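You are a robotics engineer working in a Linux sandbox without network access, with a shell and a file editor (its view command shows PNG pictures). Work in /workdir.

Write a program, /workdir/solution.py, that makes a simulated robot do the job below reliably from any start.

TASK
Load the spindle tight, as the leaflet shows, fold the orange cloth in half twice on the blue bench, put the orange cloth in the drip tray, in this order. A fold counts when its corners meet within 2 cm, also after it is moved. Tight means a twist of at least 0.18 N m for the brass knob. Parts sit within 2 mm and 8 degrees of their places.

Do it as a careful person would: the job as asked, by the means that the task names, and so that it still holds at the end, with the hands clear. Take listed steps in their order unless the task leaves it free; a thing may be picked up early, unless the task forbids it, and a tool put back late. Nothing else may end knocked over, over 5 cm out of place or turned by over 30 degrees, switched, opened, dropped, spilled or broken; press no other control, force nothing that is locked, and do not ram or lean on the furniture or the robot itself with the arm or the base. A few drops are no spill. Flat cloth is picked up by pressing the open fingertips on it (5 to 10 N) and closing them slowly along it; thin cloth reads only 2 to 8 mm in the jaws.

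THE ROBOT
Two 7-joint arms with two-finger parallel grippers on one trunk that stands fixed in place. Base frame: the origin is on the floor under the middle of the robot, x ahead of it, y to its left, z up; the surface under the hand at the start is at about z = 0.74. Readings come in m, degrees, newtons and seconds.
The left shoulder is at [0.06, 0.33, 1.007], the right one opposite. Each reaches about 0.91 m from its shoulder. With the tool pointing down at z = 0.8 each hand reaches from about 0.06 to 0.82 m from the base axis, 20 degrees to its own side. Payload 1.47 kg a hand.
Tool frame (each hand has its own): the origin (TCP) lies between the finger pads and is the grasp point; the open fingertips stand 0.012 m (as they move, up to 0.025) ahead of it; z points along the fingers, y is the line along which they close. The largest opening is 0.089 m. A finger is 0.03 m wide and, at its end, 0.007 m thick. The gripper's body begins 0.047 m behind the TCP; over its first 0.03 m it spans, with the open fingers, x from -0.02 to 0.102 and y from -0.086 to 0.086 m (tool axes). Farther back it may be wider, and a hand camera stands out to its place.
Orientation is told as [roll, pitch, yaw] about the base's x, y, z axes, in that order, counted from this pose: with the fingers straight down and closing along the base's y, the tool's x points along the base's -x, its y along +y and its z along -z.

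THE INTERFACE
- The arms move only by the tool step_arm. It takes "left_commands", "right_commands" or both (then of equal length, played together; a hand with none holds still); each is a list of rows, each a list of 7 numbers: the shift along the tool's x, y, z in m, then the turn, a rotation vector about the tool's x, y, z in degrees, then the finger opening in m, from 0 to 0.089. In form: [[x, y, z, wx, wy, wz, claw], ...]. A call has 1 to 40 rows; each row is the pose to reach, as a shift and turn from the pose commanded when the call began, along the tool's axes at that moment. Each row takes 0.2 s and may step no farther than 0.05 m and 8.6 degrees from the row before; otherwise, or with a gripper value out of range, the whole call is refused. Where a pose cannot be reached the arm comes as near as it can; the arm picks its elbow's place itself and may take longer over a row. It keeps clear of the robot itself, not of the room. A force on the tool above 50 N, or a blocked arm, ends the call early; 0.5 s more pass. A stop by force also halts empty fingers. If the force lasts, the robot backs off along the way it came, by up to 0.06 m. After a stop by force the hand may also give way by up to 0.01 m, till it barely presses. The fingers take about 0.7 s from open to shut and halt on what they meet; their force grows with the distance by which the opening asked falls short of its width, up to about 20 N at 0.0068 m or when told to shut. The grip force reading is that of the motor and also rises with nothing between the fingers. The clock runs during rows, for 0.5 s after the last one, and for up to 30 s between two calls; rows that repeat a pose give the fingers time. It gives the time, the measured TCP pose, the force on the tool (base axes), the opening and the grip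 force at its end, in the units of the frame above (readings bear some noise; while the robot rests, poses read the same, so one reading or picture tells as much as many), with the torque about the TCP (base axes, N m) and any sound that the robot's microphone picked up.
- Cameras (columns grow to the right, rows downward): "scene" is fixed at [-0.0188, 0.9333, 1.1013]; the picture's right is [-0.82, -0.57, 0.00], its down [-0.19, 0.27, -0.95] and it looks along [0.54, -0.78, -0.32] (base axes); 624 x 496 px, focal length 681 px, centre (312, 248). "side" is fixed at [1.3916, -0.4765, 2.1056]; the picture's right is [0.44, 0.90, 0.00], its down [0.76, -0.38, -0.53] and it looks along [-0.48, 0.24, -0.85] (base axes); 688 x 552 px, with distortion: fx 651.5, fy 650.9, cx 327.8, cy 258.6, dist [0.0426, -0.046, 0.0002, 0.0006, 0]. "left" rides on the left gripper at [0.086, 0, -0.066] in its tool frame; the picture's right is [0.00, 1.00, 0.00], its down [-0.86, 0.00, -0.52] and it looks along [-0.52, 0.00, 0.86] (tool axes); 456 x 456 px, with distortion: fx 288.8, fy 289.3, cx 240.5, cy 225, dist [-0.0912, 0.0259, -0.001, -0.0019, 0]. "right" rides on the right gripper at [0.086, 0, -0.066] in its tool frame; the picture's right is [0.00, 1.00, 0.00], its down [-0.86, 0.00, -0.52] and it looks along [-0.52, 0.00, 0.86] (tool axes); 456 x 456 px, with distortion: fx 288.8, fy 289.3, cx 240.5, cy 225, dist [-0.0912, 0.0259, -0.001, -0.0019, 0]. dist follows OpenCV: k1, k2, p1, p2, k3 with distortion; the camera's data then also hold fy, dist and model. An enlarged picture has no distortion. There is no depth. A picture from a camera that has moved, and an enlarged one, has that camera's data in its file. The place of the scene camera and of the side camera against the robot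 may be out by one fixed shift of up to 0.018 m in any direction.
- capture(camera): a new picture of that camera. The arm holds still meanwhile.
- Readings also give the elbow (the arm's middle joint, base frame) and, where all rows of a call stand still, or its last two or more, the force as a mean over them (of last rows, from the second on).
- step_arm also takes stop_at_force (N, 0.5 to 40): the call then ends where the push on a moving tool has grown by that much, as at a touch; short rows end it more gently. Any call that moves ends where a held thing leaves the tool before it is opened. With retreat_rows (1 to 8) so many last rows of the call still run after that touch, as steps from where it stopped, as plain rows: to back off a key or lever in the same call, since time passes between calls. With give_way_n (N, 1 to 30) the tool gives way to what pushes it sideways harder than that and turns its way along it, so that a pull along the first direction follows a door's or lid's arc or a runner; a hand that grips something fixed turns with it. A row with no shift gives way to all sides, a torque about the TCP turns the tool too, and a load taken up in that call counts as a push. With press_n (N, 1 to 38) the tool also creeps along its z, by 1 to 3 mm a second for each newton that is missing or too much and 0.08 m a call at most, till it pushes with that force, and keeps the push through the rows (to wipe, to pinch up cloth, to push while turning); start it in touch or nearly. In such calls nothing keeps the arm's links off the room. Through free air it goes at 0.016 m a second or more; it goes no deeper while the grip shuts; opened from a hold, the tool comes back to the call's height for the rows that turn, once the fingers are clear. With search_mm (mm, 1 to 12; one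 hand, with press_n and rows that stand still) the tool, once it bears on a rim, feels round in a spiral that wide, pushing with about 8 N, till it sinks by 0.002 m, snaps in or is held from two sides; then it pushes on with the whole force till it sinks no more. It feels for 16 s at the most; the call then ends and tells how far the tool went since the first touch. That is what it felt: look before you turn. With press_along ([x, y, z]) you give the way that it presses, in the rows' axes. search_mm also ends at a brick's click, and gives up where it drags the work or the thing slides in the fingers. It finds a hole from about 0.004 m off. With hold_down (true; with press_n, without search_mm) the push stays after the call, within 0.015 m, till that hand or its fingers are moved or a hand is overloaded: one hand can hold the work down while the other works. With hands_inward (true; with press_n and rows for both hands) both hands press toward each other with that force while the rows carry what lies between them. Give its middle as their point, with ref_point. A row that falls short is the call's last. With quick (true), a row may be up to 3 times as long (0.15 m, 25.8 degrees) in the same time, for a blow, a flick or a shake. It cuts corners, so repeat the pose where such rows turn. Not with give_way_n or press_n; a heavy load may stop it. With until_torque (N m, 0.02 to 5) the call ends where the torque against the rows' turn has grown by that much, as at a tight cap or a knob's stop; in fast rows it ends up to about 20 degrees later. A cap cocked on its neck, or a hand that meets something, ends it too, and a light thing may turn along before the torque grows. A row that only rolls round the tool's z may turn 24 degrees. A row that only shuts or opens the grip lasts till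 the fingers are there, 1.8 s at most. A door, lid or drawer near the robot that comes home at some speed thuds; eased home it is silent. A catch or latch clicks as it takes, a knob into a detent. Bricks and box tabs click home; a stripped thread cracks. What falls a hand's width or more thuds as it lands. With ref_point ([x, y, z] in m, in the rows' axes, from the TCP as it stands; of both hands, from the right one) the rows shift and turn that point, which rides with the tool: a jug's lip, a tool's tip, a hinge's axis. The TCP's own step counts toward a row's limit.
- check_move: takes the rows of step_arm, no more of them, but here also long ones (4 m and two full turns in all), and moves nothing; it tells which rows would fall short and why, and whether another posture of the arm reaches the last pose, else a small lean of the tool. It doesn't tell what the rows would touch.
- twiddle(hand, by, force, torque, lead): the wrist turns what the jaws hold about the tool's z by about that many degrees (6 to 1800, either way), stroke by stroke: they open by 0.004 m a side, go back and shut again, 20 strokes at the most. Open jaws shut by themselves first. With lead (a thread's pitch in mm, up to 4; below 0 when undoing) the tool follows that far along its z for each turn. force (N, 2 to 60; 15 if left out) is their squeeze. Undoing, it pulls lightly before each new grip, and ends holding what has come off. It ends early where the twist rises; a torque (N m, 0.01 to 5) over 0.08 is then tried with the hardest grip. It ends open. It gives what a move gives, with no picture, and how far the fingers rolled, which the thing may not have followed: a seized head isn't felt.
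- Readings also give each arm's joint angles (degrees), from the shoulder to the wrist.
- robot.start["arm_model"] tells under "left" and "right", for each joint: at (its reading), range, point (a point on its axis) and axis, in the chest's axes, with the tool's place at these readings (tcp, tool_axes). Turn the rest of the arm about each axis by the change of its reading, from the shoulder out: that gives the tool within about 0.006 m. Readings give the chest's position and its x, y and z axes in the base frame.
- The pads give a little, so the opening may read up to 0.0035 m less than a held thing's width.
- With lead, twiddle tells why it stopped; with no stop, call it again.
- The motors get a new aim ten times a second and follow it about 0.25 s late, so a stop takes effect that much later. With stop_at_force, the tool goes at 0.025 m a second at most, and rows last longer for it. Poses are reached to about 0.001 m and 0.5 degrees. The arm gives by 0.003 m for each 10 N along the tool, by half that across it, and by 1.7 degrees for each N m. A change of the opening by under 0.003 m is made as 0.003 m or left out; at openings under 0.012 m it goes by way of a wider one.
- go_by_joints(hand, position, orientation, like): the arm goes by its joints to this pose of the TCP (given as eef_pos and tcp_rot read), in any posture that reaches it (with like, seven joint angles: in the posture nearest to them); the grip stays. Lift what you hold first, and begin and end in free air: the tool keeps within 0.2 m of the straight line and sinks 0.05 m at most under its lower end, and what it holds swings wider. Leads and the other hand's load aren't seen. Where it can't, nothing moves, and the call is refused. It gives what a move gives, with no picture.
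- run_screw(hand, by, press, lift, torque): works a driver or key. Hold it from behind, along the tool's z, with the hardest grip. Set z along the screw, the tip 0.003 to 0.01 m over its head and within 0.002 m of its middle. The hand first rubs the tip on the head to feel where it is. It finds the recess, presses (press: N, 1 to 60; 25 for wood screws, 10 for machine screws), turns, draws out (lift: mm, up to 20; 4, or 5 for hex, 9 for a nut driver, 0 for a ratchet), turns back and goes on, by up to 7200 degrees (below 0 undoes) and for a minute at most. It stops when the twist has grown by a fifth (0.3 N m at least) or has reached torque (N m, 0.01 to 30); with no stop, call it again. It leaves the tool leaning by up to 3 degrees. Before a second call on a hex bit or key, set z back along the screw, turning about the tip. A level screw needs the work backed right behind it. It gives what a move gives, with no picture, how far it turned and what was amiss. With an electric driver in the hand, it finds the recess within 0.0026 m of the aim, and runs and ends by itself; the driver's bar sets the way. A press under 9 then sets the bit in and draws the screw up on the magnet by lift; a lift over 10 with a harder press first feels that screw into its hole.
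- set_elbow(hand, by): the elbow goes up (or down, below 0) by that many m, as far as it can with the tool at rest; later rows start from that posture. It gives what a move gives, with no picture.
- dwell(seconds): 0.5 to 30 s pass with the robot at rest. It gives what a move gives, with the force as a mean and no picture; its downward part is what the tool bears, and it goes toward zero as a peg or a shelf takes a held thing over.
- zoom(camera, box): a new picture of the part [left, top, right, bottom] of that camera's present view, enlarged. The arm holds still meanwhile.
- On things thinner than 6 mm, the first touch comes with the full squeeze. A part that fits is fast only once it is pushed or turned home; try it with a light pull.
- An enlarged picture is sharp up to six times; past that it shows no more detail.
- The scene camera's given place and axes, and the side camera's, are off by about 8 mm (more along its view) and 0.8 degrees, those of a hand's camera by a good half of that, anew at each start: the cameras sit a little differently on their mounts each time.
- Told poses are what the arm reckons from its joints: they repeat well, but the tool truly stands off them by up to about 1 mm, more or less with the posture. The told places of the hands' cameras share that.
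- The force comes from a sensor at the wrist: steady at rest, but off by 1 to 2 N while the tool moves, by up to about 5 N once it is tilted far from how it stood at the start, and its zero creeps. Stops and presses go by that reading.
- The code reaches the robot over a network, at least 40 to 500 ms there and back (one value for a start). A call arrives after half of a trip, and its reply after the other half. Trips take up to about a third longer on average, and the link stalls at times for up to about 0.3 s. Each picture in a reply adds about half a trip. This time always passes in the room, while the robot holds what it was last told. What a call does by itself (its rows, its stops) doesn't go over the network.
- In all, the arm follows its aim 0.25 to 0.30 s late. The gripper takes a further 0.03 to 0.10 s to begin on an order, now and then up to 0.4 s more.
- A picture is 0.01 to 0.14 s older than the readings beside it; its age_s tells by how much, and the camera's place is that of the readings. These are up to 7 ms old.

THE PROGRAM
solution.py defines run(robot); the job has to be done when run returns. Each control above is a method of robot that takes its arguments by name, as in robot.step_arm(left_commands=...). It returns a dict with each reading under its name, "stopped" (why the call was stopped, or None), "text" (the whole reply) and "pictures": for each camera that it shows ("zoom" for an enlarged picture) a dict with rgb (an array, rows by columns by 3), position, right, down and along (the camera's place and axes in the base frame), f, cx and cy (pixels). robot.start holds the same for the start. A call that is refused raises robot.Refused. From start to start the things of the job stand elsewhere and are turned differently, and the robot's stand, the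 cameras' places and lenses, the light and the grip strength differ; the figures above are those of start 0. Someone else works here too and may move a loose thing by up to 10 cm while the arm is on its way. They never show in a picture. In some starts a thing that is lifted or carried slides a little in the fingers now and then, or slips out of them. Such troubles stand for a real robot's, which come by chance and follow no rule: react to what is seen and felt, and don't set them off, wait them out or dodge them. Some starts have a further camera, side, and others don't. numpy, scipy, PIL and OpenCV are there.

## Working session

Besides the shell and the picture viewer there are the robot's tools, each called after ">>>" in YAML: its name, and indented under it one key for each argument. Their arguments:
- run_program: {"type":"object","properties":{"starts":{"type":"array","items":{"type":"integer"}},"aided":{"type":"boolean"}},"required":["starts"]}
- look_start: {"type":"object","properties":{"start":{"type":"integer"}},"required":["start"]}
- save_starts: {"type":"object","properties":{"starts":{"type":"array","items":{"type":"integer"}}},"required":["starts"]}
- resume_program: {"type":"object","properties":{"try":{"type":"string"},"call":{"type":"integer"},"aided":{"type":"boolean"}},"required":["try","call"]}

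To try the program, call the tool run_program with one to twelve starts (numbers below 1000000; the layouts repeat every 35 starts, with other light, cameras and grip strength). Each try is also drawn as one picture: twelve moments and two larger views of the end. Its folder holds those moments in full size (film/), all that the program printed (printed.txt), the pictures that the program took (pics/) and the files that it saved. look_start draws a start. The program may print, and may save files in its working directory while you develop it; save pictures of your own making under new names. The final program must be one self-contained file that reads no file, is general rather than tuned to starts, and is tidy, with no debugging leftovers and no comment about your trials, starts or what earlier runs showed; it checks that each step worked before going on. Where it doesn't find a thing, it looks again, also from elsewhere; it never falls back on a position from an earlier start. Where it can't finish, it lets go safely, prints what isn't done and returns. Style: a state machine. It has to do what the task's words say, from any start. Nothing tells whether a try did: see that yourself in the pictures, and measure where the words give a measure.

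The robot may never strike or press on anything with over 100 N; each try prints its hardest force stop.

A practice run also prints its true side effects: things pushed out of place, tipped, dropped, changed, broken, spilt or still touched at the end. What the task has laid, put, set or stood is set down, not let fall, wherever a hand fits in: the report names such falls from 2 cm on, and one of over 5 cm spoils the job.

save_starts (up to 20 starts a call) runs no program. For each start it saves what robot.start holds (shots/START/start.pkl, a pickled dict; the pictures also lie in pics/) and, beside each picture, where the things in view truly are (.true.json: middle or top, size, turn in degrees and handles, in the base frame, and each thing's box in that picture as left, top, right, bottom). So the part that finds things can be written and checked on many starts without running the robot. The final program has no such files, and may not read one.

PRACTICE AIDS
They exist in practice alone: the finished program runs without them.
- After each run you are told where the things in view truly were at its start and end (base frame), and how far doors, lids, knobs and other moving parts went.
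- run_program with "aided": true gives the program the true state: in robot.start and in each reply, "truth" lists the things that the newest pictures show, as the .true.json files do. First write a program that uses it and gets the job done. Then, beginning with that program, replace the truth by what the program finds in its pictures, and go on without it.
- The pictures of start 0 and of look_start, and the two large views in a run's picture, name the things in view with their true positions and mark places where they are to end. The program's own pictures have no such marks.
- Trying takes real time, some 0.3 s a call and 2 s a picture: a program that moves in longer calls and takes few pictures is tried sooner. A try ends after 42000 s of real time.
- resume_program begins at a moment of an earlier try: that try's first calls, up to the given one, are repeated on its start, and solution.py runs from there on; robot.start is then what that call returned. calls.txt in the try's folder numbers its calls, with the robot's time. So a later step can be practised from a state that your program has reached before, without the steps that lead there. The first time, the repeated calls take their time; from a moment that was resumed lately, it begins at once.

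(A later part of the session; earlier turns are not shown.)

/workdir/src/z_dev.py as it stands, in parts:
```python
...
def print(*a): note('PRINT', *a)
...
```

```bash
cd /workdir && sed -n 1000,1290p solution.py
```

```text
                    close_up = self.eyes.close_up(LEFT, spot + UP * 0.01, 0.055)
                    thing = identify(close_up, spot)
                    if thing and thing.kind is DISC:
                        self.spindle, spindle_seen = thing, True
                        self.loose = [part for part in self.loose if self.stack_distance(
                            view.sight_line(part.centre)) > 0]
                    elif thing and thing.kind in self.missing():
                        thing.way_from_cloth = way_from_cloth(close_up, thing)
                        self.loose.append(thing)
            if spindle_seen and self.leaflet and not self.missing():
                return self.next_step()
        if not (spindle_seen and self.leaflet):
            raise Trouble('the spindle or its leaflet is nowhere to be seen')
        return self.next_step()

    def spot(self, thing, reach=0.012):
        """Looks closely at a thing and brings its place up to date."""
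        view = self.eyes.close_up(LEFT, thing.centre, thing.kind.radius + reach + 0.015)
        found = (find_lying(view, [thing.kind], thing.place, reach, thing.axis) if thing.lies
                 else find_standing(view, thing.kind, thing.place, reach))
        if not found or found.stands != thing.stands:
            self.views = []
            raise Trouble(f'the {thing.kind.name} is not where it was')
        thing.place, thing.axis = found.place, found.axis
        return view

    def calibrate(self):
        """Finds how the left camera sits by taking it round a stator, high up and low down."""
        def poses(thing, height, stations):
            azimuth = self.arms.azimuth(LEFT, thing.place)
            round_it = [Pose.tips(at(thing.place, height) + direction(azimuth + 90) * aside,
                                  azimuth + turn, 0.0, 0.03) for turn, aside in stations]
            return [pose for pose in round_it if self.within_reach(LEFT, pose)
                    and min(self.clearance(pose), self.clearance(self.above(pose))) > 0.02]

        def rounds(thing):
            return (poses(thing, TRAVEL, ((70, 0.0), (180, -0.06), (180, 0.06), (290, 0.0))),
                    poses(thing, BENCH + 0.055, ((290, 0.0), (180, 0.0), (70, 0.0))))

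        stators = [thing for thing in self.loose if thing.kind in STATORS and thing.stands]
        stator = max(stators, default=None, key=lambda thing: sum(map(len, rounds(thing))) - abs(
            np.linalg.norm(thing.place - self.arms.shoulder[LEFT]) - 0.52))
        if not stator or len(rounds(stator)[0]) < 3:
            raise Trouble('no stator stands free enough to set the camera by')
        sightings = []
        for which in (0, 1):
            for pose in rounds(stator)[which]:
                self.travel(LEFT, pose)
                self.arms.go(LEFT, self.arms.wound(LEFT, pose), hold=2)
                sightings.append((self.spot(stator, 0.025), stator.place + UP * stator.height))
            stator.place = self.eyes.calibrate(LEFT, sightings)
        self.calibrated = True
        return self.survey

    # ----- loading the spindle -----

    def grips(self, width):
        return abs(self.arms.width(LEFT) - width) < 0.004

    def check_hold(self):
        if not self.grips(self.held.width):
            raise Trouble(f'the {self.held.kind.name} has left the fingers')

    def foot(self):
        return self.arms.point(LEFT) + self.arms.axes(LEFT) @ self.held.foot

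    def leans(self, part):
        """The leans at which to take a standing part. Leaning lets the shaft pass beside the palm."""
        def can_plumb(point, but):
            width = 2 * part.kind.radius
            return any(self.has_room(Pose.tips(point, yaw, 0.0, width), but) for yaw in YAWS)

        if part.kind is KNOB:
            return [0.0] if can_plumb(part.centre, part) or part.place[2] > BENCH else [22.0]
        seat = at(self.spindle.place, self.stack_top)
        return [0.0, 22.0] if seat[2] > SHAFT_TIP - 0.07 and can_plumb(seat, self.spindle) else [22.0]

    def grasps(self, part):
        """The poses that take a part to load it or, if it has fallen over, to stand it up."""
        kind, width = part.kind, 2 * part.kind.radius
        reach = finger_reach(width)
        if part.stands:
            return [Pose.placing([0.0, 0.0, reach],
                                 part.place + UP * (0.011 if kind is KNOB else 0.0068 if lean else 0.003),
                                 yaw, lean, width + GAP) for yaw, lean in product(YAWS, self.leans(part))]
        if kind is KNOB:
            head = at(part.place + part.axis * KNOB_NECK_HEIGHT / 2, BENCH + kind.radius)
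            return [Pose.placing([-0.003, 0.0, reach - 0.005], head, yaw, 18.0, width + GAP)
                    for yaw in ([heading(part.axis) + 180] if part.lies else YAWS)]
        return [Pose.placing([-0.007, 0.0, reach - 0.005], part.centre, heading(part.axis) + turn, 0.0,
                             width + GAP) for turn in (0, 180)]

    @staticmethod
    def makeshift_grasps(part, skews):
        """Other poses that grip a lying part, good only for carrying it to a freer place."""
        kind, width = part.kind, 2 * part.kind.radius
        yaws = [heading(part.axis) + turn + skew for turn, skew in product((0, 180), skews)]
        middle = at(part.place + part.axis * KNOB_NECK_HEIGHT / 2 * (kind is KNOB), BENCH + 0.003)
        across = [Pose.tips(middle, yaw, lean, width).opened(width + GAP)
                  for yaw, lean in product(yaws, (0.0, 22.0, -22.0, -40.0))]
        by_ends = [Pose.placing([offset, 0.0, finger_reach(kind.height) - depth], part.centre, yaw + 90,
                                lean, kind.height + GAP) for yaw in yaws
                   for offset, depth, lean in ((-0.013, 0.005, 0.0), (0.013, 0.005, 0.0), (0.0, 0.001, 22.0))]
        return across if part.axis[2] else across + by_ends

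    def way_to_take(self, part):
        """The best way of grasping that there is room for, as a function that gives a part's poses."""
        way = self.grasps
        for skews in ((0,), (0, -15, 15)):
            if part.lies and not any(self.has_room(pose, part) for pose in way(part)):
                way = partial(self.makeshift_grasps, skews=skews)
        return way

    def fetch(self):
        """Picks up the next part. One that has fallen over is to be stood up, or first moved clear."""
        arms, kind = self.arms, STACK[self.loaded]
        options = [thing for thing in self.loose if thing.kind is kind]
        if not options:
            self.setbacks += 3              # the whole bench has been searched in vain
            raise Trouble(f'the {kind.name} is nowhere to be seen')
        part = min(options, key=lambda thing: (thing.stands, np.linalg.norm(thing.place - self.spindle.place)))
        grasps, out = self.way_to_take(part), part.way_from_cloth
        sidelong = [pose for pose in grasps(part) if out is not None and abs(direction(pose.yaw) @ out) > 0.97
                    and self.has_room(pose.moved(out * 0.03), part) and self.within_reach(LEFT, pose)]
        grasp = self.choose(sidelong or grasps(part), but=part)
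        self.travel(LEFT, grasp)
        for height in (0.025, 0.01):
            self.spot(part)
            grasp = min((arms.wound(LEFT, pose) for pose in grasps(part)),
                        key=lambda pose: abs(pose.yaw - grasp.yaw) + abs(pose.lean - grasp.lean)
                        + np.linalg.norm(pose.point - grasp.point))
            arms.settle(LEFT, self.above(grasp, BENCH + part.height + height))
        if sidelong:
            # Coming in from the side, the fingers push the cloth's edge away and do not clamp it.
            beside = grasp.moved(out * 0.03 - UP * 0.001)
            arms.go(LEFT, self.above(beside, BENCH + part.height + 0.01), beside,
                    beside.moved(-out * 0.04), step=0.008)
        if not self.seize(part, grasp, makeshift=grasps != self.grasps):
            raise Trouble(f'the fingers missed the {kind.name}')
        self.loose.remove(part)
        return self.lift_off if self.held.fit_to_load else self.put_down

    def seize(self, part, grasp, makeshift=False):
        """Goes down round a part and shuts the fingers; tells whether they hold it."""
        arms, kind, width = self.arms, part.kind, grasp.width - GAP
        if arms.move(LEFT, grasp, stop_at_force=6):
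            raise Trouble('the fingers met something')
        arms.grip(LEFT, width - 0.008 if kind is not KNOB else width - 0.012)
        if self.grips(width):
            foot, lean = part.place, grasp.lean
            if not (part.stands or makeshift):
                foot, lean = part.centre + direction(grasp.yaw) * kind.height / 2, RAISING_LEAN
            self.held = Hold(kind, width, arms.axes(LEFT).T @ (foot - arms.point(LEFT)) * [1, 0, 1],
                             lean, part.stands and not (kind is KNOB and lean))
        return bool(self.held)

    def lift_off(self):
        self.arms.go(LEFT, self.above(self.arms.aim[LEFT], self.headroom), step=CARRYING_STEP)
        self.check_hold()
        return self.hold_base if self.held.kind is KNOB else self.thread

    def carrying(self, place, height, yaw=None):
        """The pose that has the held part's foot at this height over a place."""
        aim = self.arms.aim[LEFT]
        return Pose.placing(self.held.foot, at(place, height), aim.yaw if yaw is None else yaw,
                            self.held.lean, aim.width)

    def resting_pose(self, views):
        """Where to put the held part down: on a free patch, side-on to the arm, with room to take it again."""
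        def is_free(place):
            patch = grid(place, 0.045, 0.005)
            vacated = np.linalg.norm(patch - self.foot(), axis=2) < 0.04
            return any(np.maximum(view.sample(view.bench, patch), vacated).mean() > 0.97 for view in views)

        arms, across, poses, roomy = self.arms, 2 * self.held.kind.radius, [], []
        by_ends = self.held.width < across - 0.001
        turn = 180 if by_ends else 90 if arms.turn(LEFT, arms.aim[LEFT]) < 180 else 270
        for place in grid(np.array([0.56, 0.18, BENCH]), 0.24, 0.02).reshape(-1, 3):
            azimuth = arms.azimuth(LEFT, place)
            pose = self.carrying(place, BENCH, azimuth + turn)
            if (0.34 < np.linalg.norm((place - arms.shoulder[LEFT])[:2]) < 0.62
                    and np.linalg.norm(place - self.spindle.place) > 0.11
                    and self.stack_distance(arms.wrist(LEFT, pose)[None]) > 0.1 and is_free(place)):
                poses.append(pose)
                again = [Pose.tips(place, azimuth + side, 22.0, across + GAP) for side in (90, 270)]
                if all(self.has_room(grasp, margin=0.015) for grasp in (pose, *again)):
                    roomy.append(pose)
        return self.choose(roomy or poses, room=0.025)

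    def put_down(self):
        arms, views, self.views = self.arms, self.views, []
        pose = self.resting_pose(views)
        self.carry_low(pose)
        arms.go(LEFT, pose.moved(UP * 0.025), step=0.025, hold=1)
        if not arms.move(LEFT, pose.moved(-UP * 0.012), stop_at_force=2.5):
            raise Trouble('the part did not touch down')
        self.check_hold()
        arms.grip(LEFT, self.held.width + 0.02)
        self.held = None
        return self.recover

    def line_up(self, yaw):
        """Brings the held part just over the tip of the shaft."""
        self.travel(LEFT, self.carrying(self.spindle.place, SHAFT_TIP, yaw))
        self.arms.settle(LEFT, self.carrying(self.spindle.place, SHAFT_TIP + 0.015))
        self.spot(self.spindle)

    def lower_to(self, height):
        """Lowers the held part straight down; tells whether it touched something."""
        touched = self.arms.move(LEFT, self.arms.aim[LEFT].moved(UP * (height - self.foot()[2])),
                                 stop_at_force=3.5)
        self.check_hold()
        return bool(touched)

    def feel_for_hole(self):
        aim = self.arms.aim[LEFT]
        self.arms.move(LEFT, aim, hold=3, press_n=5, search_mm=4, press_along=(aim.axes.T @ -UP).tolist())
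        self.check_hold()

    def slide_down_shaft(self):
        self.arms.settle(LEFT, self.carrying(self.spindle.place, SHAFT_TIP + 0.005))
        height = np.inf
        for _ in range(6):
            if not self.lower_to(self.stack_top - 0.008):
                raise Trouble('the part found no seat')
            if self.foot()[2] < self.stack_top + 0.009:
                return
            if self.foot()[2] > height - 0.002:
                self.feel_for_hole()
            height = self.foot()[2]
        raise Trouble('the part does not go down the shaft')

    def thread(self):
        seat = self.choose([self.carrying(self.spindle.place, self.stack_top, yaw)
                            for yaw in YAWS], but=self.spindle)
        self.line_up(seat.yaw)
        self.slide_down_shaft()
        return self.release

    def release(self):
        """Leaves the part on its seat and checks that the spindle stands there."""
        arms, seat = self.arms, at(self.foot(), BENCH)
        arms.grip(LEFT, self.held.width + 0.012)
        self.held, self.loaded, self.spindle.place = None, self.loaded + 1, seat.copy()
        arms.go(LEFT, self.above(arms.aim[LEFT]), step=0.025)
        self.spot(self.spindle, 0.03)
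        if np.linalg.norm(self.spindle.place - seat) > 0.008:
            self.loaded -= 1
            raise Trouble('the part stands beside the shaft')
        return self.fetch

    def feel_stack(self):
        """A part that is missing from the bench may have fallen onto the shaft."""
        kind = STACK[self.loaded]
        part = Thing(kind, self.spindle.place)
        part.place[2] = SHAFT_TIP - 0.002 if kind is KNOB else self.stack_top
        grasp = self.choose(self.grasps(part), but=self.spindle)
        self.travel(LEFT, grasp)
        self.spot(self.spindle)
        if self.seize(part, grasp.moved(at(self.spindle.place - part.place, 0.0))):
            return self.release if kind is not KNOB else self.lift_off
        self.free_hands()
        return self.fetch

    def hold_base(self):
        """The right hand's fingertips press on the foot of the spindle, either side of the stack."""
        arms = self.arms
        azimuth = arms.azimuth(RIGHT, self.spindle.place)
        self.travel(LEFT, self.choose([Pose.tips(at(self.spindle.place, TRAVEL), azimuth + turn, 0.0,
                                                 arms.aim[LEFT].width) for turn in (150, 180, 210)]))
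        self.spot(self.spindle)
        ahead = direction(azimuth)
        hold = Pose.placing([-0.015, 0.0, finger_reach(0.054)],
                            at(self.spindle.place, BENCH + DISC.height) - ahead * 0.016,
                            azimuth + 180, HOLDING_LEAN, 0.054)
        self.come_in_low(hold)
        arms.settle(RIGHT, hold.moved(UP * 0.008 - ahead * 0.07))
        self.spot(self.spindle, 0.003)
        if arms.move(RIGHT, hold.moved(UP * 0.008), stop_at_force=4):
            raise Trouble('the right hand met the stack')
        if not arms.touch_down(RIGHT, hold):
            raise Trouble('the right hand missed the foot of the spindle')
        self.bear_down()
        return self.start_knob if self.held else self.screw_down

    def bear_down(self):
        """Sees to it that the right hand presses the spindle onto the bench."""
        arms, hold = self.arms, self.arms.aim[RIGHT]
        if arms.lift_force(RIGHT) < 15:
            arms.move(RIGHT, hold, hold=8, press_n=20, hold_down=True, press_along=(hold.axes.T @ -UP).tolist())
        if arms.lift_force(RIGHT) < 12:
```

```bash
cd /workdir && sed -n 1290,1540p solution.py
```

```text
        if arms.lift_force(RIGHT) < 12:
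            raise Trouble('the right hand does not hold the spindle down')

    def resists_pull(self, free):
        """Whether the knob stays on the shaft under a light pull."""
        arms, start, height = self.arms, self.arms.aim[LEFT], self.foot()[2]
        for rise in np.arange(0.003, 0.012, 0.002):
            arms.move(LEFT, start.moved(UP * rise), hold=2)
            self.check_hold()
            if self.foot()[2] > height + 0.003:
                return False
            if arms.lift_force(LEFT) < free - 3.5:
                arms.move(LEFT, start.moved(UP * 0.001))
                return True
        return False

    def start_knob(self):
        arms = self.arms
        for attempt in range(3):
            self.line_up(arms.azimuth(RIGHT, self.spindle.place) + 180)
            wound_up = arms.azimuth(LEFT, self.spindle.place) + 340
            for height in (0.015, 0.005):
                arms.settle(LEFT, self.carrying(self.spindle.place, SHAFT_TIP + height, wound_up))
            free = arms.lift_force(LEFT)
            if not self.lower_to(SHAFT_TIP - 0.01):
                raise Trouble('the knob missed the shaft')
            if attempt:
                self.feel_for_hole()
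            for _ in range(2):
                arms.move(LEFT, arms.aim[LEFT]._replace(yaw=arms.aim[LEFT].yaw - 150), press_n=4)
                self.check_hold()
            if self.resists_pull(free):
                self.spindle.place = at(self.foot(), BENCH)
                self.held, self.loaded = None, len(STACK)
                arms.grip(LEFT, 0.04)
                return self.screw_down
        raise Trouble('the knob does not take the thread')

    def twiddle(self, angle, torque, force):
        """Turns the knob in; tells whether the twist rose to `torque`."""
        arms, place = self.arms, self.spindle.place
        arms.go(LEFT, Pose.placing([0.0, 0.0, finger_reach(2 * KNOB.radius)], at(place, SHAFT_TIP + 0.006),
                                   arms.azimuth(LEFT, place) + 280, 0.0, 0.04))
        self.bear_down()
        reply = arms.call('twiddle', hand=LEFT, by=angle, torque=torque, force=force, lead=THREAD_PITCH_MM)
        arms.take_reading(LEFT)
        return 'rose to the torque' in (reply['stopped'] or '')

    def screw_down(self):
        arms = self.arms
        if not (any(self.twiddle(1000, 0.1, 15) for _ in range(4))
                and any(self.twiddle(120, 0.21, 60) for _ in range(2))):
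            raise Trouble('the knob does not come tight')
        self.twiddle(120, 0.3, 60)
        top = Pose.tips(at(self.spindle.place, self.stack_top), arms.aim[LEFT].yaw, 0.0, 0.006)
        arms.go(LEFT, top.opened(0.04).moved(UP * 0.018), top.moved(UP * 0.012), hold=3)
        if not arms.touch_down(LEFT, top):
            raise Trouble('the knob is stuck short of the stack')
        self.tight = True
        arms.go(LEFT, self.above(arms.aim[LEFT], TRAVEL + 0.03))
        self.leave_low()
        self.spot(self.spindle)
        return self.inspect_cloth

    # ----- folding the cloth -----

    def inspect_cloth(self):
        """Looks at the cloth and tells from its outline how far the folding has got."""
        stages = (((1, 1), self.fold_once), ((0.5, 1), self.fold_again), ((0.5, 0.5), self.stow))
        for lean in (-CAMERA_TILT, -22.0, -12.0):
            near = self.cloth.middle
            view = self.overlook(LEFT, near - 0.05 * direction(self.arms.azimuth(LEFT, near)), lean)
            cloth = find_cloth(view, near, 0.002 * 2 ** self.folds)
            if cloth:
                self.cloth, self.views = cloth, [view]
                for folds, (shares, step) in enumerate(stages):
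                    if cloth.measures(*shares) and np.linalg.norm(cloth.middle - near) < 0.08:
                        self.folds = folds
                        return step
        raise Trouble('the cloth does not lie squarely')

    def rub(self, goals, press):
        """Slides the pressed fingers along the cloth. The hands rock a little, for an even pace."""
        paths = {hand: [self.arms.aim[hand].toward(goal, row / 12)._replace(yaw=goal.yaw + 0.4 * (row % 2))
                        for row in range(1, 13)] for hand, goal in goals.items()}
        if self.arms.play(paths, hold=2, press_n=press):
            self.arms.play({hand: [goal] for hand, goal in goals.items()}, hold=2)

    def press_on_cloth(self, poses, press):
        arms = self.arms
        for hand in sorted(poses):
            self.travel(hand, poses[hand])
        for hand, pose in poses.items():
            arms.settle(hand, pose.moved(UP * 0.03))
            margin = (0.006 if hand == LEFT else 0.015) + 0.003 * self.setbacks
            if cloth_has_moved(self.views[0], self.eyes.look(hand), margin, 0.014 * self.folds):
                raise Trouble('the cloth is not where it was')
        if arms.play({hand: [pose.moved(UP * 0.012)] for hand, pose in poses.items()}, stop_at_force=6):
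            raise Trouble('the fingers met something')
        arms.play({hand: [arms.aim[hand]] for hand in poses}, hold=6, press_n=press)

    def pinch(self, poses, press, limits, shift=np.zeros(3)):
        """Presses the open fingers on the cloth, shuts them slowly along it and lifts it a little.

        With one pleat of all the layers between its fingers, a hand's opening reads within its `limits`.
        """
        arms = self.arms
        self.press_on_cloth(poses, press)
        shut = {hand: arms.aim[hand].moved(shift).opened(0.0) for hand in poses}
        self.rub(shut, press)
        for _ in range(3):
            if not arms.play({hand: [shut[hand].moved(UP * 0.019)] for hand in poses}, step=0.02, hold=2):
                break
        for hand in poses:
            arms.take_reading(hand)
        if not all(least < arms.width(hand) < most for hand, (least, most) in zip(poses, limits)):
            arms.play({hand: [shut[hand].moved(UP * 0.003)] for hand in poses}, step=0.01)
            arms.play({hand: [arms.aim[hand]] for hand in poses}, hold=3, press_n=min(press, 7))
            arms.play({hand: [arms.aim[hand].moved(-shift).opened(pose.width)] for hand, pose in poses.items()},
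                      ramp=8, hold=2, press_n=min(press, 7))
            raise Trouble('the fingers did not catch all the layers of the cloth')

    def drape(self, grips, way, stations, width=0.0, **options):
        """Takes the hands through (distance along `way`, height) stations, counted from `grips`."""
        self.arms.sweep({hand: [pose.moved(way * far + UP * high).opened(width) for far, high in stations]
                         for hand, pose in grips.items()}, **options)

    def draw_aside(self, hand, far):
        """Slides the flat cloth toward one hand's side, under that hand's open fingers."""
        arms, cloth, out = self.arms, self.cloth, self.cloth.left * SIDE[hand]
        pose = Pose.tips(cloth.middle + out * (cloth.width / 2 - 0.025), cloth.yaw + 90 * SIDE[hand], 0.0, 0.08)
        self.press_on_cloth({hand: arms.wound(hand, pose)}, 5)
        self.rub({hand: arms.aim[hand].moved(out * far)}, 5)

    def fold_once(self):
        """Lifts the cloth by its middle line, so that it hangs double, and lays it down that way.

        The fingers overhang its edges, where there is room, so that their corners do not snag it.
        """
        arms, cloth, view, grips, room = self.arms, self.cloth, self.views[0], {}, {}
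        way, crease = -cloth.ahead, np.clip(cloth.middle[0] - 0.41, 0.03, 0.13)
        for hand, side in SIDE.items():
            out = cloth.left * side
            place, length = cloth_across(view, cloth.middle + out * (cloth.width / 2 - 0.014), cloth.yaw)
            if abs(length - CLOTH_SIDE) > 0.015:
                raise Trouble('an edge of the cloth is hidden or rucked')
            edge = place + out * 0.014 + way * 0.0015
            room[hand] = room_beside(view, [edge + way * far for far in (-0.03, crease + 0.05)], out)
            inset = 0.018 if self.setbacks % 4 == 3 else 0.007 + np.clip(FINGER_ROOM - room[hand], 0, 0.011)
            grips[hand] = arms.wound(hand, Pose.tips(edge - out * inset, cloth.yaw + 90 * side, 0.0, 0.04))
        least, most = sorted(room.values())
        if least < min(FINGER_ROOM, most - 0.009) and self.setbacks < 4:
            self.draw_aside(max(room, key=room.get), min(0.028, (most - least) / 2))
            return self.recover
        self.pinch(grips, 7, [(0.0012, 0.009)] * 2)
        grips = {hand: pose.moved(way * crease + cloth.left * SIDE[hand] * 0.003)
                 for hand, pose in grips.items()}
        self.drape(grips, way, [(-crease, 0.153)], step=0.02)
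        self.drape(grips, way, [(-0.178, 0.155)], step=0.02, hold=2)
        self.drape(grips, way, [(-0.158, 0.132), (-0.104, 0.117), (-0.044, 0.057), (0.0, 0.005)], step=0.012)
        self.drape(grips, way, [(0.01, 0.005), (0.03, 0.008)], width=0.02, ramp=3)
        arms.sweep({hand: [self.above(arms.aim[hand].opened(0.03))] for hand in grips})
        self.travel(RIGHT, self.park(RIGHT))
        self.cloth = cloth._replace(middle=cloth.middle + way * (crease - 0.05))
        return self.inspect_cloth

    def fold_again(self):
        """The same across the strip. The far hand pinches at the open edge to catch both layers."""
        def feasibility(plan):
            poses = [(hand, pose.moved(way * far + UP * high)) for hand, pose in plan[0].items()
                     for far, high in ((0.0, 0.0), (plan[1] - 0.14, 0.16), (plan[1] + 0.075, 0.15))]
            return sum(arms.reaches(hand, pose) and self.clearance(pose) > 0.01 for hand, pose in poses)

        arms, cloth, way = self.arms, self.cloth, -self.cloth.left
        edge = cloth.middle + cloth.ahead * cloth.length / 2 + cloth.left * 0.004
        inset, press, limits = EDGE_PINCHES[self.setbacks % len(EDGE_PINCHES)]
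        poses = (Pose.tips(edge - cloth.ahead * 0.147, cloth.yaw, 18.0, 0.04),
                 Pose.tips(edge - cloth.ahead * inset, cloth.yaw + 180, 0.0, 0.04))
        roles = [{hand: arms.wound(hand, pose) for hand, pose in zip(hands, poses)}
                 for hands in ((LEFT, RIGHT), (RIGHT, LEFT))]
        grips, shift = max(product(roles, (0.0, 0.03, 0.06)), key=feasibility)
        self.pinch(grips, press, [(0.0026, 0.009), limits])
        self.drape(grips, way, [(0.0, 0.157)], step=0.02)
        grips = {hand: pose.moved(way * shift) for hand, pose in grips.items()}
        self.drape(grips, way, [(-0.14, 0.157)], step=0.02, hold=3)
        self.drape(grips, way, [(-0.12, 0.132), (-0.066, 0.117), (-0.006, 0.057), (0.035, 0.012)], step=0.012)
        self.drape(grips, way, [(0.035, 0.012)], width=0.022, hold=1)
        self.drape(grips, way, [(0.065, 0.022), (0.065, 0.13)], width=0.022, step=0.015, hold=1)
        self.travel(RIGHT, self.park(RIGHT))
        self.cloth = cloth._replace(middle=cloth.middle + way * (shift - 0.025))
        return self.inspect_cloth

    def see_tray(self):
        near = np.array([0.5, -0.42, BENCH])
        for lean in (-CAMERA_TILT, -22.0, -12.0):
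            view = self.overlook(RIGHT, near - [0.04, 0.0, 0.0], lean)
            tray = find_tray(view, near)
            if tray and np.linalg.norm(tray[0] - near) < 0.12:
                return tray
            near = tray[0] if tray else near
        raise Trouble('the drip tray is nowhere to be seen')

    def stow(self):
        """Draws the folded cloth by its crease over the tray's rim."""
        arms, cloth = self.arms, self.cloth
        self.travel(LEFT, self.park(LEFT))
        centre, turn = self.see_tray()
        left, yaw = cloth.left, cloth.yaw + 180
        start = cloth.middle - left * (cloth.width / 2 - 0.027)
        grip = arms.wound(RIGHT, Pose.tips(start - left * 0.02, yaw, 0.0, 0.04))
        self.pinch({RIGHT: grip}, 4, [(0.0038, 0.009)], left * 0.02)
        way = direction(turn - 90)
        end = centre + way * 0.05
        pull = 0.4 * np.linalg.norm(end - start)
        knots = np.array([start, start - left * pull * 0.5, end - way * pull * 1.3, end])
        path = []
        for t in np.linspace(0, 1, 12):
            point = np.array([(1 - t) ** 3, 3 * (1 - t) ** 2 * t, 3 * (1 - t) * t * t, t ** 3]) @ knots
            path.append(arms.wound(RIGHT, Pose.tips(at(point, BENCH + min(0.048, 0.024 + t * 0.6)),
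                                                    yaw + (turn + 180 - yaw) * min(1, 1.5 * t), 0.0, 0.0)))
        arms.go(RIGHT, *path, step=0.015)
        down = Pose.tips(at(end + way * 0.01, BENCH + 0.018), path[-1].yaw, 0.0, 0.0)
        arms.go(RIGHT, down, step=0.01)
        arms.grip(RIGHT, 0.03)
        arms.go(RIGHT, down.opened(0.03).moved(way * 0.02 + UP * 0.02))
        self.cloth = cloth._replace(middle=centre)
        return self.inspect_tray

    def inspect_tray(self):
        near = self.cloth.middle
        view = self.overlook(RIGHT, near - 0.04 * direction(self.arms.azimuth(RIGHT, near)))
        tray, cloth = find_tray(view, near), find_cloth(view, near, 0.012)
        if not (tray and cloth):
            raise Trouble('the cloth is not to be seen in the tray')
        self.cloth = cloth
        corners = np.array([cloth.middle + cloth.ahead * cloth.length * a + cloth.left * cloth.width * b
                            for a, b in product((-0.5, 0.5), repeat=2)])
        sides = np.array([direction(tray[1]), direction(tray[1] + 90)])
        if np.abs((corners - tray[0]) @ sides.T).max() > TRAY_SIDE / 2:
            raise Trouble('the cloth hangs over the rim of the tray')
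        self.stowed = True
        if not cloth.measures(0.5, 0.5, 0.014):
            self.folds = 0
            return self.give_up
        print('The spindle is loaded tight and the folded cloth lies in the drip tray.')
        return None


def run(robot):
    Job(robot).run()
```

```bash
cd /workdir && ls runs | grep '^122_'; d=$(ls -d runs/122_*543); ls $d; cat $d/printed.txt; grep -n 'twiddle' $d/calls.txt | head -20; echo; d=$(ls -d runs/122_*528); cat $d/printed.txt | cut -c1-220
```

```text
122_start528
122_start531
122_start534
122_start537
122_start540
122_start543
122_start546
122_start549
122_start552
122_start555
122_start558
122_start561
calls.txt
film
film.png
pics
printed.txt
solution.py
screw_down: an arm fell short
The spindle is loaded tight and the folded cloth lies in the drip tray.
233:233 450.7 s twiddle
235:235 502.5 s twiddle
237:237 517.5 s twiddle
239:239 531.9 s twiddle

fetch: the spacer is not where it was
lift_off: stopped in row 5 (left hand): the held thing left the tool; the commanded pose is now the measured one
lift_off: stopped in row 5 (left hand): the held thing left the tool; the commanded pose is now the measured one
put_down: stopped in row 13 (left hand): the held thing left the tool; the commanded pose is now the measured one
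fetch: the knob is nowhere to be seen
fetch: the knob is nowhere to be seen
fetch: the knob is nowhere to be seen
fetch: the knob is nowhere to be seen
fetch: the knob is nowhere to be seen
Not done: the spindle is not loaded tight; the cloth is not folded twice; the cloth is not in the drip tray.
```

```bash
cd /workdir && cat src/z_dev.py; cat src/s_init.py src/s_cloth.py; cat dev/ed2.py
```

```text
import pickle, traceback, builtins
np.set_printoptions(precision=4, suppress=True, linewidth=200)
LOG = open('dbg.txt', 'w'); TRACE = open('trace.txt', 'w'); PICS = []; STATE = {}
NAMES = {'dipping spindle': DISC, 'white spacer': SPACER, 'large stator': LARGE, 'medium stator': MEDIUM, 'small stator': SMALL, 'brass knob': KNOB}
def note(*a): builtins.print(*[round(float(x), 4) if isinstance(x, (float, np.floating)) else x for x in a], file=LOG, flush=True)
def print(*a): note('PRINT', *a)
def mm(x): return np.round(np.asarray(x, float) * 1000, 1).tolist()
def tag(view, name, **k):
    view.picture['log'].update(tag=name, **k); T = view.picture.get('truth') or []
    if name == 'cloth' and k['cloth']:
        c = Cloth(*k['cloth']); s = f'cloth {np.round(c.middle[:2], 3)} yaw {c.yaw:.0f} size {mm([c.length, c.width])}'
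        for t in T:
            if t['name'] == 'orange cloth':
                C = (np.array(t['own_corners']) - c.middle) @ np.array([c.ahead, c.left]).T; D = np.linalg.norm(np.array(t['own_corners'])[:, None] - np.array(t['own_corners']), axis=2)
                s += f' own {np.round(C * 1000).astype(int).tolist()} near {np.sort(D, 1)[:, 1].max() * 1000:.0f} far {D.max() * 1000:.0f}'
        note(s)
    if k.get('tray'):
        for t in T:
            if t['name'] == 'drip tray' and 'centre' in t: note('tray', np.round(k['tray'][0][:2], 3), k['tray'][1], 'err', mm((k['tray'][0] - t['centre'])[:2]), round((k['tray'][1] - t['yaw'] + 45) % 90 - 45))
class Spy:
    def __init__(s, robot): s.r = robot; s.start = robot.start; s.Refused = robot.Refused; s.n = 0; s.last = robot.start
    def __getattr__(s, name):
        def call(**k):
            try: r = getattr(s.r, name)(**k)
            except s.Refused as e: note('REFUSED', name, str(e)[:300]); raise
            s.n += 1
            if 'left_eef_pos' in r:
                s.last = r
                for h in ('left', 'right'):
                    if h + '_commands' in k or k.get('hand') == h: builtins.print(s.n, r['time_s'], name, h[0], len(k.get(h + '_commands', [])), {a: b for a, b in k.items() if a in ('press_n', 'stop_at_force', 'search_mm')} or '', r[h + '_eef_pos'], r[h + '_tcp_rot'], r[h + '_wrist_force'], r[h + '_gripper_width'], r[h + '_grip_force'], [round(x) for x in r[h + '_joint angles']], (r['stopped'] or '')[:40], file=TRACE, flush=True)
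            if r.get('stopped') and 'as much as was asked' not in r['stopped'] and name != 'twiddle': note('  !', s.n, r['stopped'][:120])
            if name == 'twiddle': note('  twiddle', k['by'], k['torque'], r.get('fingers rolled'), (r['stopped'] or '')[-28:], round(r['left_joint angles'][6]))
            for x in r['text'].split('\n'):
                if x.startswith('sound') or 'heard' in x or 'microphone' in x: note('  sound', s.n, x[:100])
            if 'search_mm' in k: note('  search', s.n, [x for x in r['text'].split('\n') if not x.startswith(('left_', 'right_', 'time_s', 'chest')) and 'joints allow' not in x])
            if name in ('capture', 'zoom'):
                p = r['pictures'][k['camera'] if name == 'capture' else 'zoom']; p['truth'] = r.get('truth')
                e = dict(n=s.n, cam=k['camera'], kind_of=name, box=k.get('box'), state=STATE.get('state'), fix=STATE['job'].eyes.fix[k['camera']].copy() if k['camera'] in (LEFT, RIGHT) else None, pic={a: b for a, b in p.items() if a not in ('rgb', 'truth')}, png=cv2.imencode('.png', p['rgb'])[1], truth=r.get('truth'),
                         read={a: b for a, b in s.last.items() if a.startswith(('left', 'right'))}); PICS.append(e); p['log'] = e
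            return r
        return call
def nearest(T, kind, place): return min((t for t in T or [] if NAMES.get(t['name']) is kind), key=lambda t: np.linalg.norm((t['centre'] - place)[:2]), default=None)
def traced(f):
    def g(self):
        STATE['state'] = f.__name__; note(f'[{self.arms.robot.n}]', f.__name__, self.arms.reply['time_s']); r = f(self)
        if f.__name__ == 'calibrate': x = self.eyes.fix[LEFT]; note('fix', mm(x[:3]), np.round(np.degrees(x[3:]), 2))
        if f.__name__ == 'survey':
            T = [t for v in self.views for t in v.picture['truth'] or []]; E = [(th, nearest(T, th.kind, th.place)) for th in self.loose + [self.spindle]]
            note('seen', len(self.views), 'views', len(self.loose), 'missing', [k.name for k in self.missing()], 'maxerr', max([round(1000 * np.linalg.norm((th.place - t['centre'])[:2])) for th, t in E if t] + [0]), [(th.kind.name, np.round(th.place[:2], 3), np.round(th.axis, 2), t and t['tilt']) for th, t in E if not th.stands or t and 10 < t['tilt'] < 170] or '')
        return r
    g.__name__ = f.__name__; return g
for _n in ('wake recover give_up survey calibrate fetch put_down feel_stack thread hold_base start_knob screw_down inspect_cloth fold_once fold_again stow inspect_tray spread').split():
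    if hasattr(Job, _n): setattr(Job, _n, traced(getattr(Job, _n)))
_spot, _identify, _slide = Job.spot, identify, Job.slide_down_shaft
def spot(self, thing, reach=0.012):
    guess = thing.place.copy(); n = len(PICS)
    try: return _spot(self, thing, reach)
    finally:
        e = PICS[-1]; e.update(tag='locate', kind=thing.kind.name, guess=guess, found=thing.place.copy(), axis=thing.axis); t = nearest(e['truth'], thing.kind, guess)
        if t and self.calibrated:
            err = (thing.place - t['centre'])[:2]; STATE.setdefault('errs', []).append(np.linalg.norm(err))
            if np.linalg.norm(err) > 0.002: note('  spot err', e['n'], thing.kind.name, mm(err))
        if self.held and e['truth']:
            t = min((t for t in e['truth'] if NAMES.get(t['name']) is self.held.kind and t['centre'][2] > 0.85), key=lambda t: np.linalg.norm(t['centre'] - self.foot()), default=None)
            if t:
                err = np.array(t['centre']) - UP * self.held.kind.height / 2 - self.foot()
                if np.linalg.norm(err) > 0.0025 or t['tilt'] > 2: note('  held err', mm(err), t['tilt'])
Job.spot = spot
def identify(view, guess):
    r = _identify(view, guess); view.picture['log'].update(tag='identify', guess=guess, kind=r and r.kind.name); return r
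def slide(self):
    _slide(self); STATE.setdefault('seats', []).append(self.foot()[2] - self.stack_top)
Job.slide_down_shaft = slide
def run(robot):
    spy = Spy(robot); job = STATE['job'] = Job(spy)
    try: (START(job) if 'START' in globals() else job.run())
    except Exception:
        note('\n'.join(x for x in traceback.format_exc().split('\n') if x.strip(' ~^'))[-400:])
    note('seats', mm(STATE.get('seats', [])), 'spot errs', mm(np.percentile(STATE.get('errs', [0]), [50, 100])), 'time', job.arms.reply['time_s'], 'pics', len(PICS))
    pickle.dump(PICS, open('log.pkl', 'wb'))
def corners_(job):
    for cam in ('scene', 'right', 'left'):
        T = [t for t in job.arms.call('capture', camera=cam)['truth'] if t['name'] == 'orange cloth']
        if T: return np.array(T[0]['own_corners'])
_init = Eyes.__init__
def init2(self, arms):
    arms.robot.start['pictures'] = dict(arms.robot.r.capture(camera=LEFT)['pictures'], **arms.robot.r.capture(camera=RIGHT)['pictures'])
    _init(self, arms); self.gains = {h: np.ones(3) for h in SIDE}
Eyes.__init__ = init2
def START(job):
    state = job.wake
    for _ in range(12):
        if state in (job.fetch, job.feel_stack): break
        try: state = state()
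        except Trouble as t: note('early', t); state = job.recover
    job.tight = True; job.loaded = 7; job.loose = []; job.wake = job.inspect_cloth; job.run()
class F:
    def __init__(s,p): s.p='/workdir/src/'+p+'.py'; s.s=open(s.p).read()
    def sub(s,a,b):
        assert s.s.count(a)==1,a; s.s=s.s.replace(a,b); open(s.p,'w').write(s.s)
    def span(s,a,b,new):
        i=s.s.index(a); s.sub(s.s[i:s.s.index(b,i)],new)
```

```bash
cd /workdir && sed -n 236,265p runs/122_start543/calls.txt | cut -c1-200
```

```text
236 504.6 s step_arm
237 517.5 s twiddle
238 518.7 s step_arm
239 531.9 s twiddle
240 533.7 s step_arm
241 535.4 s step_arm
242 536.6 s step_arm
243 538.3 s step_arm
244 539.9 s step_arm
245 541.5 s step_arm
246 543.5 s step_arm
247 545.3 s step_arm
248 548.6 s go_by_joints
249 548.9 s zoom
250 554.1 s step_arm
251 554.3 s capture
252 557.6 s step_arm
253 561.7 s step_arm
254 563.6 s step_arm
255 564.8 s step_arm
256 565.1 s capture
257 567.0 s step_arm
258 568.3 s step_arm
259 568.6 s capture
260 570.3 s step_arm
261 572.5 s step_arm
262 576.2 s step_arm
263 577.6 s step_arm
264 580.0 s step_arm
265 582.4 s step_arm
```

View /workdir/runs/122_start528/film.png

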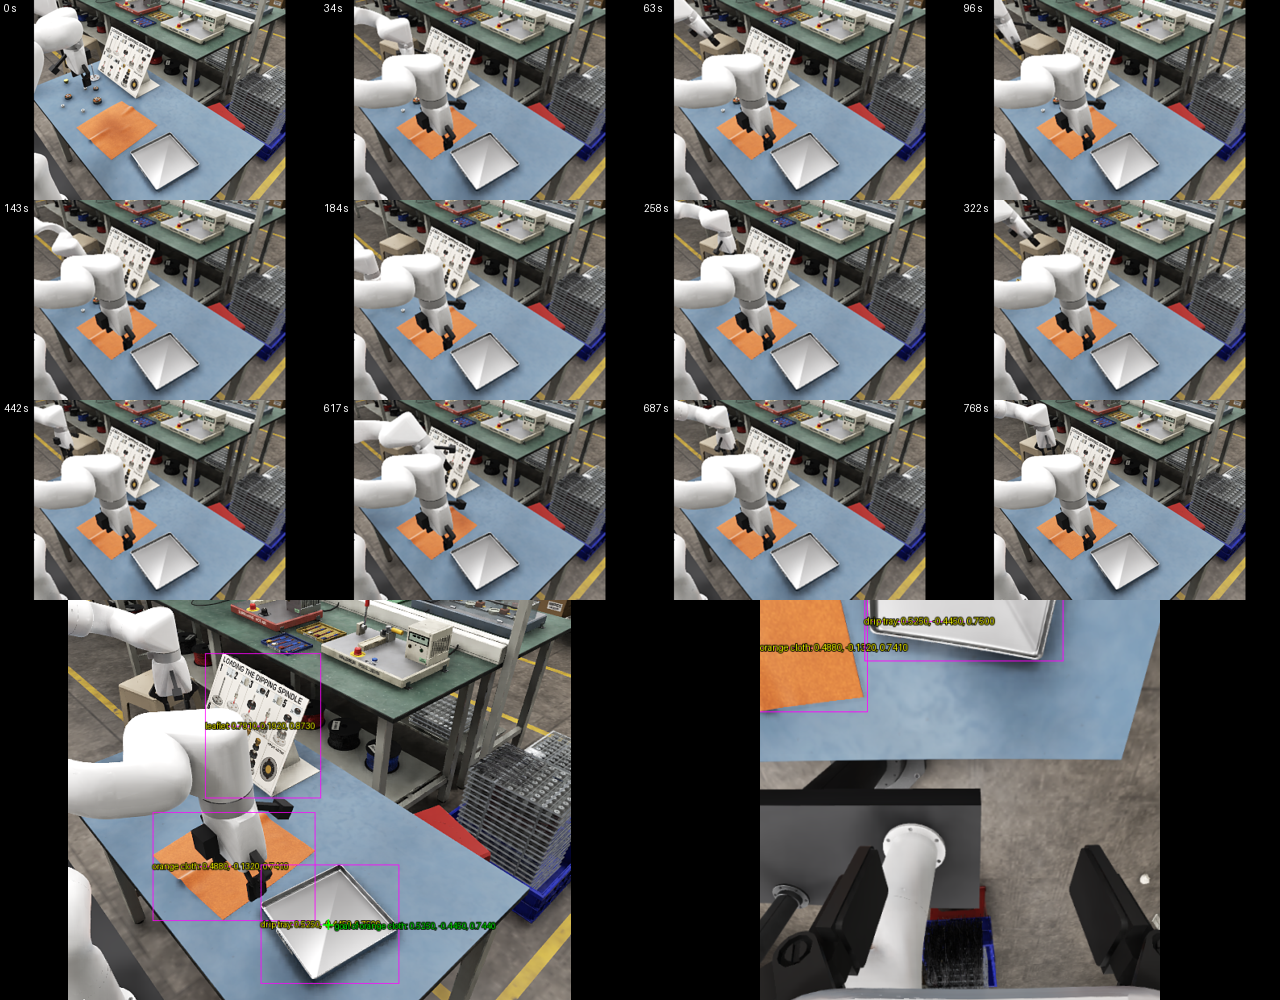

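```bash
cd /workdir && sed -n 170,236p runs/122_start543/calls.txt | cut -c1-200 | tr '\n' ';'
```

```text
170 266.2 s step_arm;171 267.6 s step_arm;172 268.9 s step_arm;173 273.7 s step_arm;174 274.9 s step_arm;175 276.1 s step_arm;176 277.6 s step_arm;177 277.9 s zoom;178 280.1 s step_arm;179 280.4 s zoom;180 282.1 s step_arm;181 283.4 s step_arm;182 283.6 s zoom;183 285.0 s step_arm;184 286.6 s step_arm;185 287.9 s step_arm;186 289.9 s step_arm;187 294.0 s step_arm;188 294.3 s zoom;189 297.9 s go_by_joints;190 300.1 s step_arm;191 300.4 s zoom;192 304.4 s step_arm;193 305.9 s step_arm;194 308.5 s step_arm;195 310.5 s step_arm;196 311.7 s step_arm;197 312.0 s zoom;198 315.8 s step_arm;199 317.0 s step_arm;200 318.5 s step_arm;201 323.3 s step_arm;202 328.1 s step_arm;203 329.6 s step_arm;204 330.6 s step_arm;205 332.7 s step_arm;206 337.5 s step_arm;207 338.5 s step_arm;208 341.7 s step_arm;209 343.2 s step_arm;210 344.8 s step_arm;211 346.4 s step_arm;212 348.1 s step_arm;213 349.7 s step_arm;214 351.3 s step_arm;215 353.4 s step_arm;216 355.3 s step_arm;217 358.7 s go_by_joints;218 359.8 s set_elbow;219 361.8 s step_arm;220 365.9 s step_arm;221 366.1 s capture;222 367.1 s zoom;223 371.4 s step_arm;224 371.7 s zoom;225 375.3 s go_by_joints;226 377.5 s step_arm;227 378.7 s step_arm;228 379.0 s zoom;229 382.8 s step_arm;230 384.3 s step_arm;231 386.9 s step_arm;232 387.9 s step_arm;233 450.7 s twiddle;234 454.3 s step_arm;235 502.5 s twiddle;236 504.6 s step_arm;
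```

```bash
cd /workdir && cat > solution.py <<'E'
def run(robot):
    print(robot.start['text'][:1800])
E
```

```text
(no output)
```

>>> resume_program:
  try: "122_start543"
  call: 206
  aided: true

```text
start 543: the program ran to its end; ended at 338 s after 0 calls; force stops 0; side effects: dip spindle is still touched; picture: runs/123_start543/film.png
truly, at the start (base frame, m): dipping spindle middle [0.496, 0.229, 0.795], turned 59.0 degrees; white spacer middle [0.349, 0.231, 0.747], turned -87.0 degrees; large stator middle [0.433, 0.122, 0.75], turned -112.0 degrees; white spacer middle [0.351, 0.068, 0.747], turned 97.0 degrees; medium stator middle [0.545, 0.413, 0.748], turned -78.0 degrees; white spacer middle [0.648, 0.271, 0.747], turned -43.0 degrees; small stator middle [0.544, 0.072, 0.747], turned -79.0 degrees; brass knob middle [0.365, 0.289, 0.751], turned -142.0 degrees; orange cloth middle [0.481, -0.127, 0.741], its own corners [[0.371, 0.049, 0.741], [0.302, -0.232, 0.741], [0.591, -0.303, 0.741], [0.656, -0.026, 0.741]], 100% lying open; blue bench top [0.6, -0.1, 0.74], turned -90.0 degrees; drip tray top [0.492, -0.442, 0.744], turned -74.0 degrees; leaflet middle [0.81, 0.126, 0.873], turned -91.0 degrees; drip tray middle [0.492, -0.442, 0.75], turned -74.0 degrees
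truly, at the end (base frame, m): dipping spindle middle [0.5, 0.233, 0.795], turned 59.0 degrees; white spacer middle [0.501, 0.234, 0.755], turned -88.0 degrees; large stator middle [0.501, 0.234, 0.772], turned -113.0 degrees; white spacer middle [0.501, 0.234, 0.82], turned 94.0 degrees; medium stator middle [0.501, 0.234, 0.804], turned -78.0 degrees; white spacer middle [0.5, 0.234, 0.789], turned -43.0 degrees; small stator middle [0.501, 0.234, 0.834], turned -78.0 degrees; brass knob middle [0.5, 0.233, 0.859], turned 128.0 degrees; orange cloth middle [0.481, -0.127, 0.741], its own corners [[0.371, 0.049, 0.741], [0.302, -0.232, 0.741], [0.591, -0.303, 0.741], [0.656, -0.026, 0.741]], 100% lying open; blue bench top [0.6, -0.1, 0.74], turned -90.0 degrees; drip tray top [0.492, -0.442, 0.744], turned -74.0 degrees; leaflet middle [0.81, 0.126, 0.873], turned -91.0 degrees
time_s: 337.5
left_eef_pos: [0.5013, 0.2343, 0.8812]
left_tcp_rot: [0.1, 0.0, 177.7]
left_wrist_force: [0.0, 0.0, 0.5]
left_wrist_torque: [0.0, 0.01, 0.02]
left_gripper_width: 0.0399
left_grip_force: 0.1
left_joint angles: [-13.9, 3.4, 26.3, 128.5, -1.8, 48.4, 11.2]
left_elbow: [0.128, 0.3229, 1.297]
right_eef_pos: [0.4845, 0.2112, 0.7703]
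right_tcp_rot: [0.2, 66.3, -128.0]
right_wrist_force: [-2.1, -0.1, 19.8]
right_still pressing with: 20
right_wrist_torque: [0.17, -0.24, -0.28]
right_gripper_width: 0.0548
right_grip_force: 1.0
right_joint angles: [47.1, 58.8, 6.5, 108.1, 1.3, -53.0, -6.4]
right_elbow: [0.2448, -0.123, 1.114]
left joints allow a turn about the tool's z of: [230.0, -160.0]
chest position: [-0.0005, 0.0001, 1.0068]
chest axes: [[1.0, 0.0, 0.0003], [0.0, 1.0, 0.0002], [-0.0003, -0.0002, 1.0]]
```

```bash
cd /workdir && cp keep/final_v7.py solution.py; cat $(ls -dt runs/* | head -1)/printed.txt
```

```text
time_s: 337.5
left_eef_pos: [0.5013, 0.2343, 0.8812]
left_tcp_rot: [0.1, 0.0, 177.7]
left_wrist_force: [0.0, 0.0, 0.5]
left_wrist_torque: [0.0, 0.01, 0.02]
left_gripper_width: 0.0399
left_grip_force: 0.1
left_joint angles: [-13.9, 3.4, 26.3, 128.5, -1.8, 48.4, 11.2]
left_elbow: [0.128, 0.3229, 1.297]
right_eef_pos: [0.4845, 0.2112, 0.7703]
right_tcp_rot: [0.2, 66.3, -128.0]
right_wrist_force: [-2.1, -0.1, 19.8]
right_still pressing with: 20
right_wrist_torque: [0.17, -0.24, -0.28]
right_gripper_width: 0.0548
right_grip_force: 1.0
right_joint angles: [47.1, 58.8, 6.5, 108.1, 1.3, -53.0, -6.4]
right_elbow: [0.2448, -0.123, 1.114]
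left joints allow a turn about the tool's z of: [230.0, -160.0]
chest position: [-0.0005, 0.0001, 1.0068]
chest axes: [[1.0, 0.0, 0.0003], [0.0, 1.0, 0.0002], [-0.0003, -0.0002, 1.0]]
```

```bash
cd /workdir && cat > solution.py <<'E'
def run(robot):
    print(robot.start.get('stopped')); print(robot.start['text'][:700])
E
```

```text
(no output)
```

>>> resume_program:
  try: "122_start543"
  call: 207
  aided: true

```text
start 543: the program ran to its end; ended at 339 s after 0 calls; force stops 0; side effects: dip spindle is still touched; picture: runs/124_start543/film.png
truly, at the start (base frame, m): dipping spindle middle [0.496, 0.229, 0.795], turned 59.0 degrees; white spacer middle [0.349, 0.231, 0.747], turned -87.0 degrees; large stator middle [0.433, 0.122, 0.75], turned -112.0 degrees; white spacer middle [0.351, 0.068, 0.747], turned 97.0 degrees; medium stator middle [0.545, 0.413, 0.748], turned -78.0 degrees; white spacer middle [0.648, 0.271, 0.747], turned -43.0 degrees; small stator middle [0.544, 0.072, 0.747], turned -79.0 degrees; brass knob middle [0.365, 0.289, 0.751], turned -142.0 degrees; orange cloth middle [0.481, -0.127, 0.741], its own corners [[0.371, 0.049, 0.741], [0.302, -0.232, 0.741], [0.591, -0.303, 0.741], [0.656, -0.026, 0.741]], 100% lying open; blue bench top [0.6, -0.1, 0.74], turned -90.0 degrees; drip tray top [0.492, -0.442, 0.744], turned -74.0 degrees; leaflet middle [0.81, 0.126, 0.873], turned -91.0 degrees; drip tray middle [0.492, -0.442, 0.75], turned -74.0 degrees
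truly, at the end (base frame, m): dipping spindle middle [0.5, 0.233, 0.795], turned 59.0 degrees; white spacer middle [0.501, 0.234, 0.755], turned -88.0 degrees; large stator middle [0.501, 0.234, 0.772], turned -113.0 degrees; white spacer middle [0.501, 0.234, 0.82], turned 94.0 degrees; medium stator middle [0.501, 0.234, 0.804], turned -78.0 degrees; white spacer middle [0.5, 0.234, 0.789], turned -43.0 degrees; small stator middle [0.501, 0.234, 0.834], turned -78.0 degrees; brass knob middle [0.5, 0.233, 0.859], turned 128.0 degrees; orange cloth middle [0.481, -0.127, 0.741], its own corners [[0.371, 0.049, 0.741], [0.302, -0.232, 0.741], [0.591, -0.303, 0.741], [0.656, -0.026, 0.741]], 100% lying open; blue bench top [0.6, -0.1, 0.74], turned -90.0 degrees; drip tray top [0.492, -0.442, 0.744], turned -74.0 degrees; leaflet middle [0.81, 0.126, 0.873], turned -91.0 degrees
stopped in row 1 (right hand): the held thing left the tool; the commanded pose is now the measured one
time_s: 338.5
left_eef_pos: [0.5008, 0.2341, 0.8805]
left_tcp_rot: [0.1, 0.0, -178.5]
left_wrist_force: [-0.2, -0.1, 0.4]
left_wrist_torque: [0.02, -0.02, 0.0]
left_gripper_width: 0.0399
left_grip_force: 0.1
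left_joint angles: [-13.7, 3.4, 26.1, 128.7, -1.8, 48.3, 15.0]
left_elbow: [0.128, 0.3229, 1.297]
right_eef_pos: [0.4834, 0.2122, 0.7704]
right_tcp_rot: [-0.1, 66.1, -128.2]
right_wrist_force: [-3.6, -0.5, 19.6]
right_still pressing with: 20
right_wrist_torque: [0.24, -0.1, -0.26]
right_gripper_width: 0.0541
right_grip_force: 0.9
right_joint angles: [47.1, 58.6, 6.6, 108.2, 1.2, -52.8, -6.4]
right_elbow: [0.2438, -0.123, 1.115]
left joints allow a turn about the tool's z of: [190.0, -160
```

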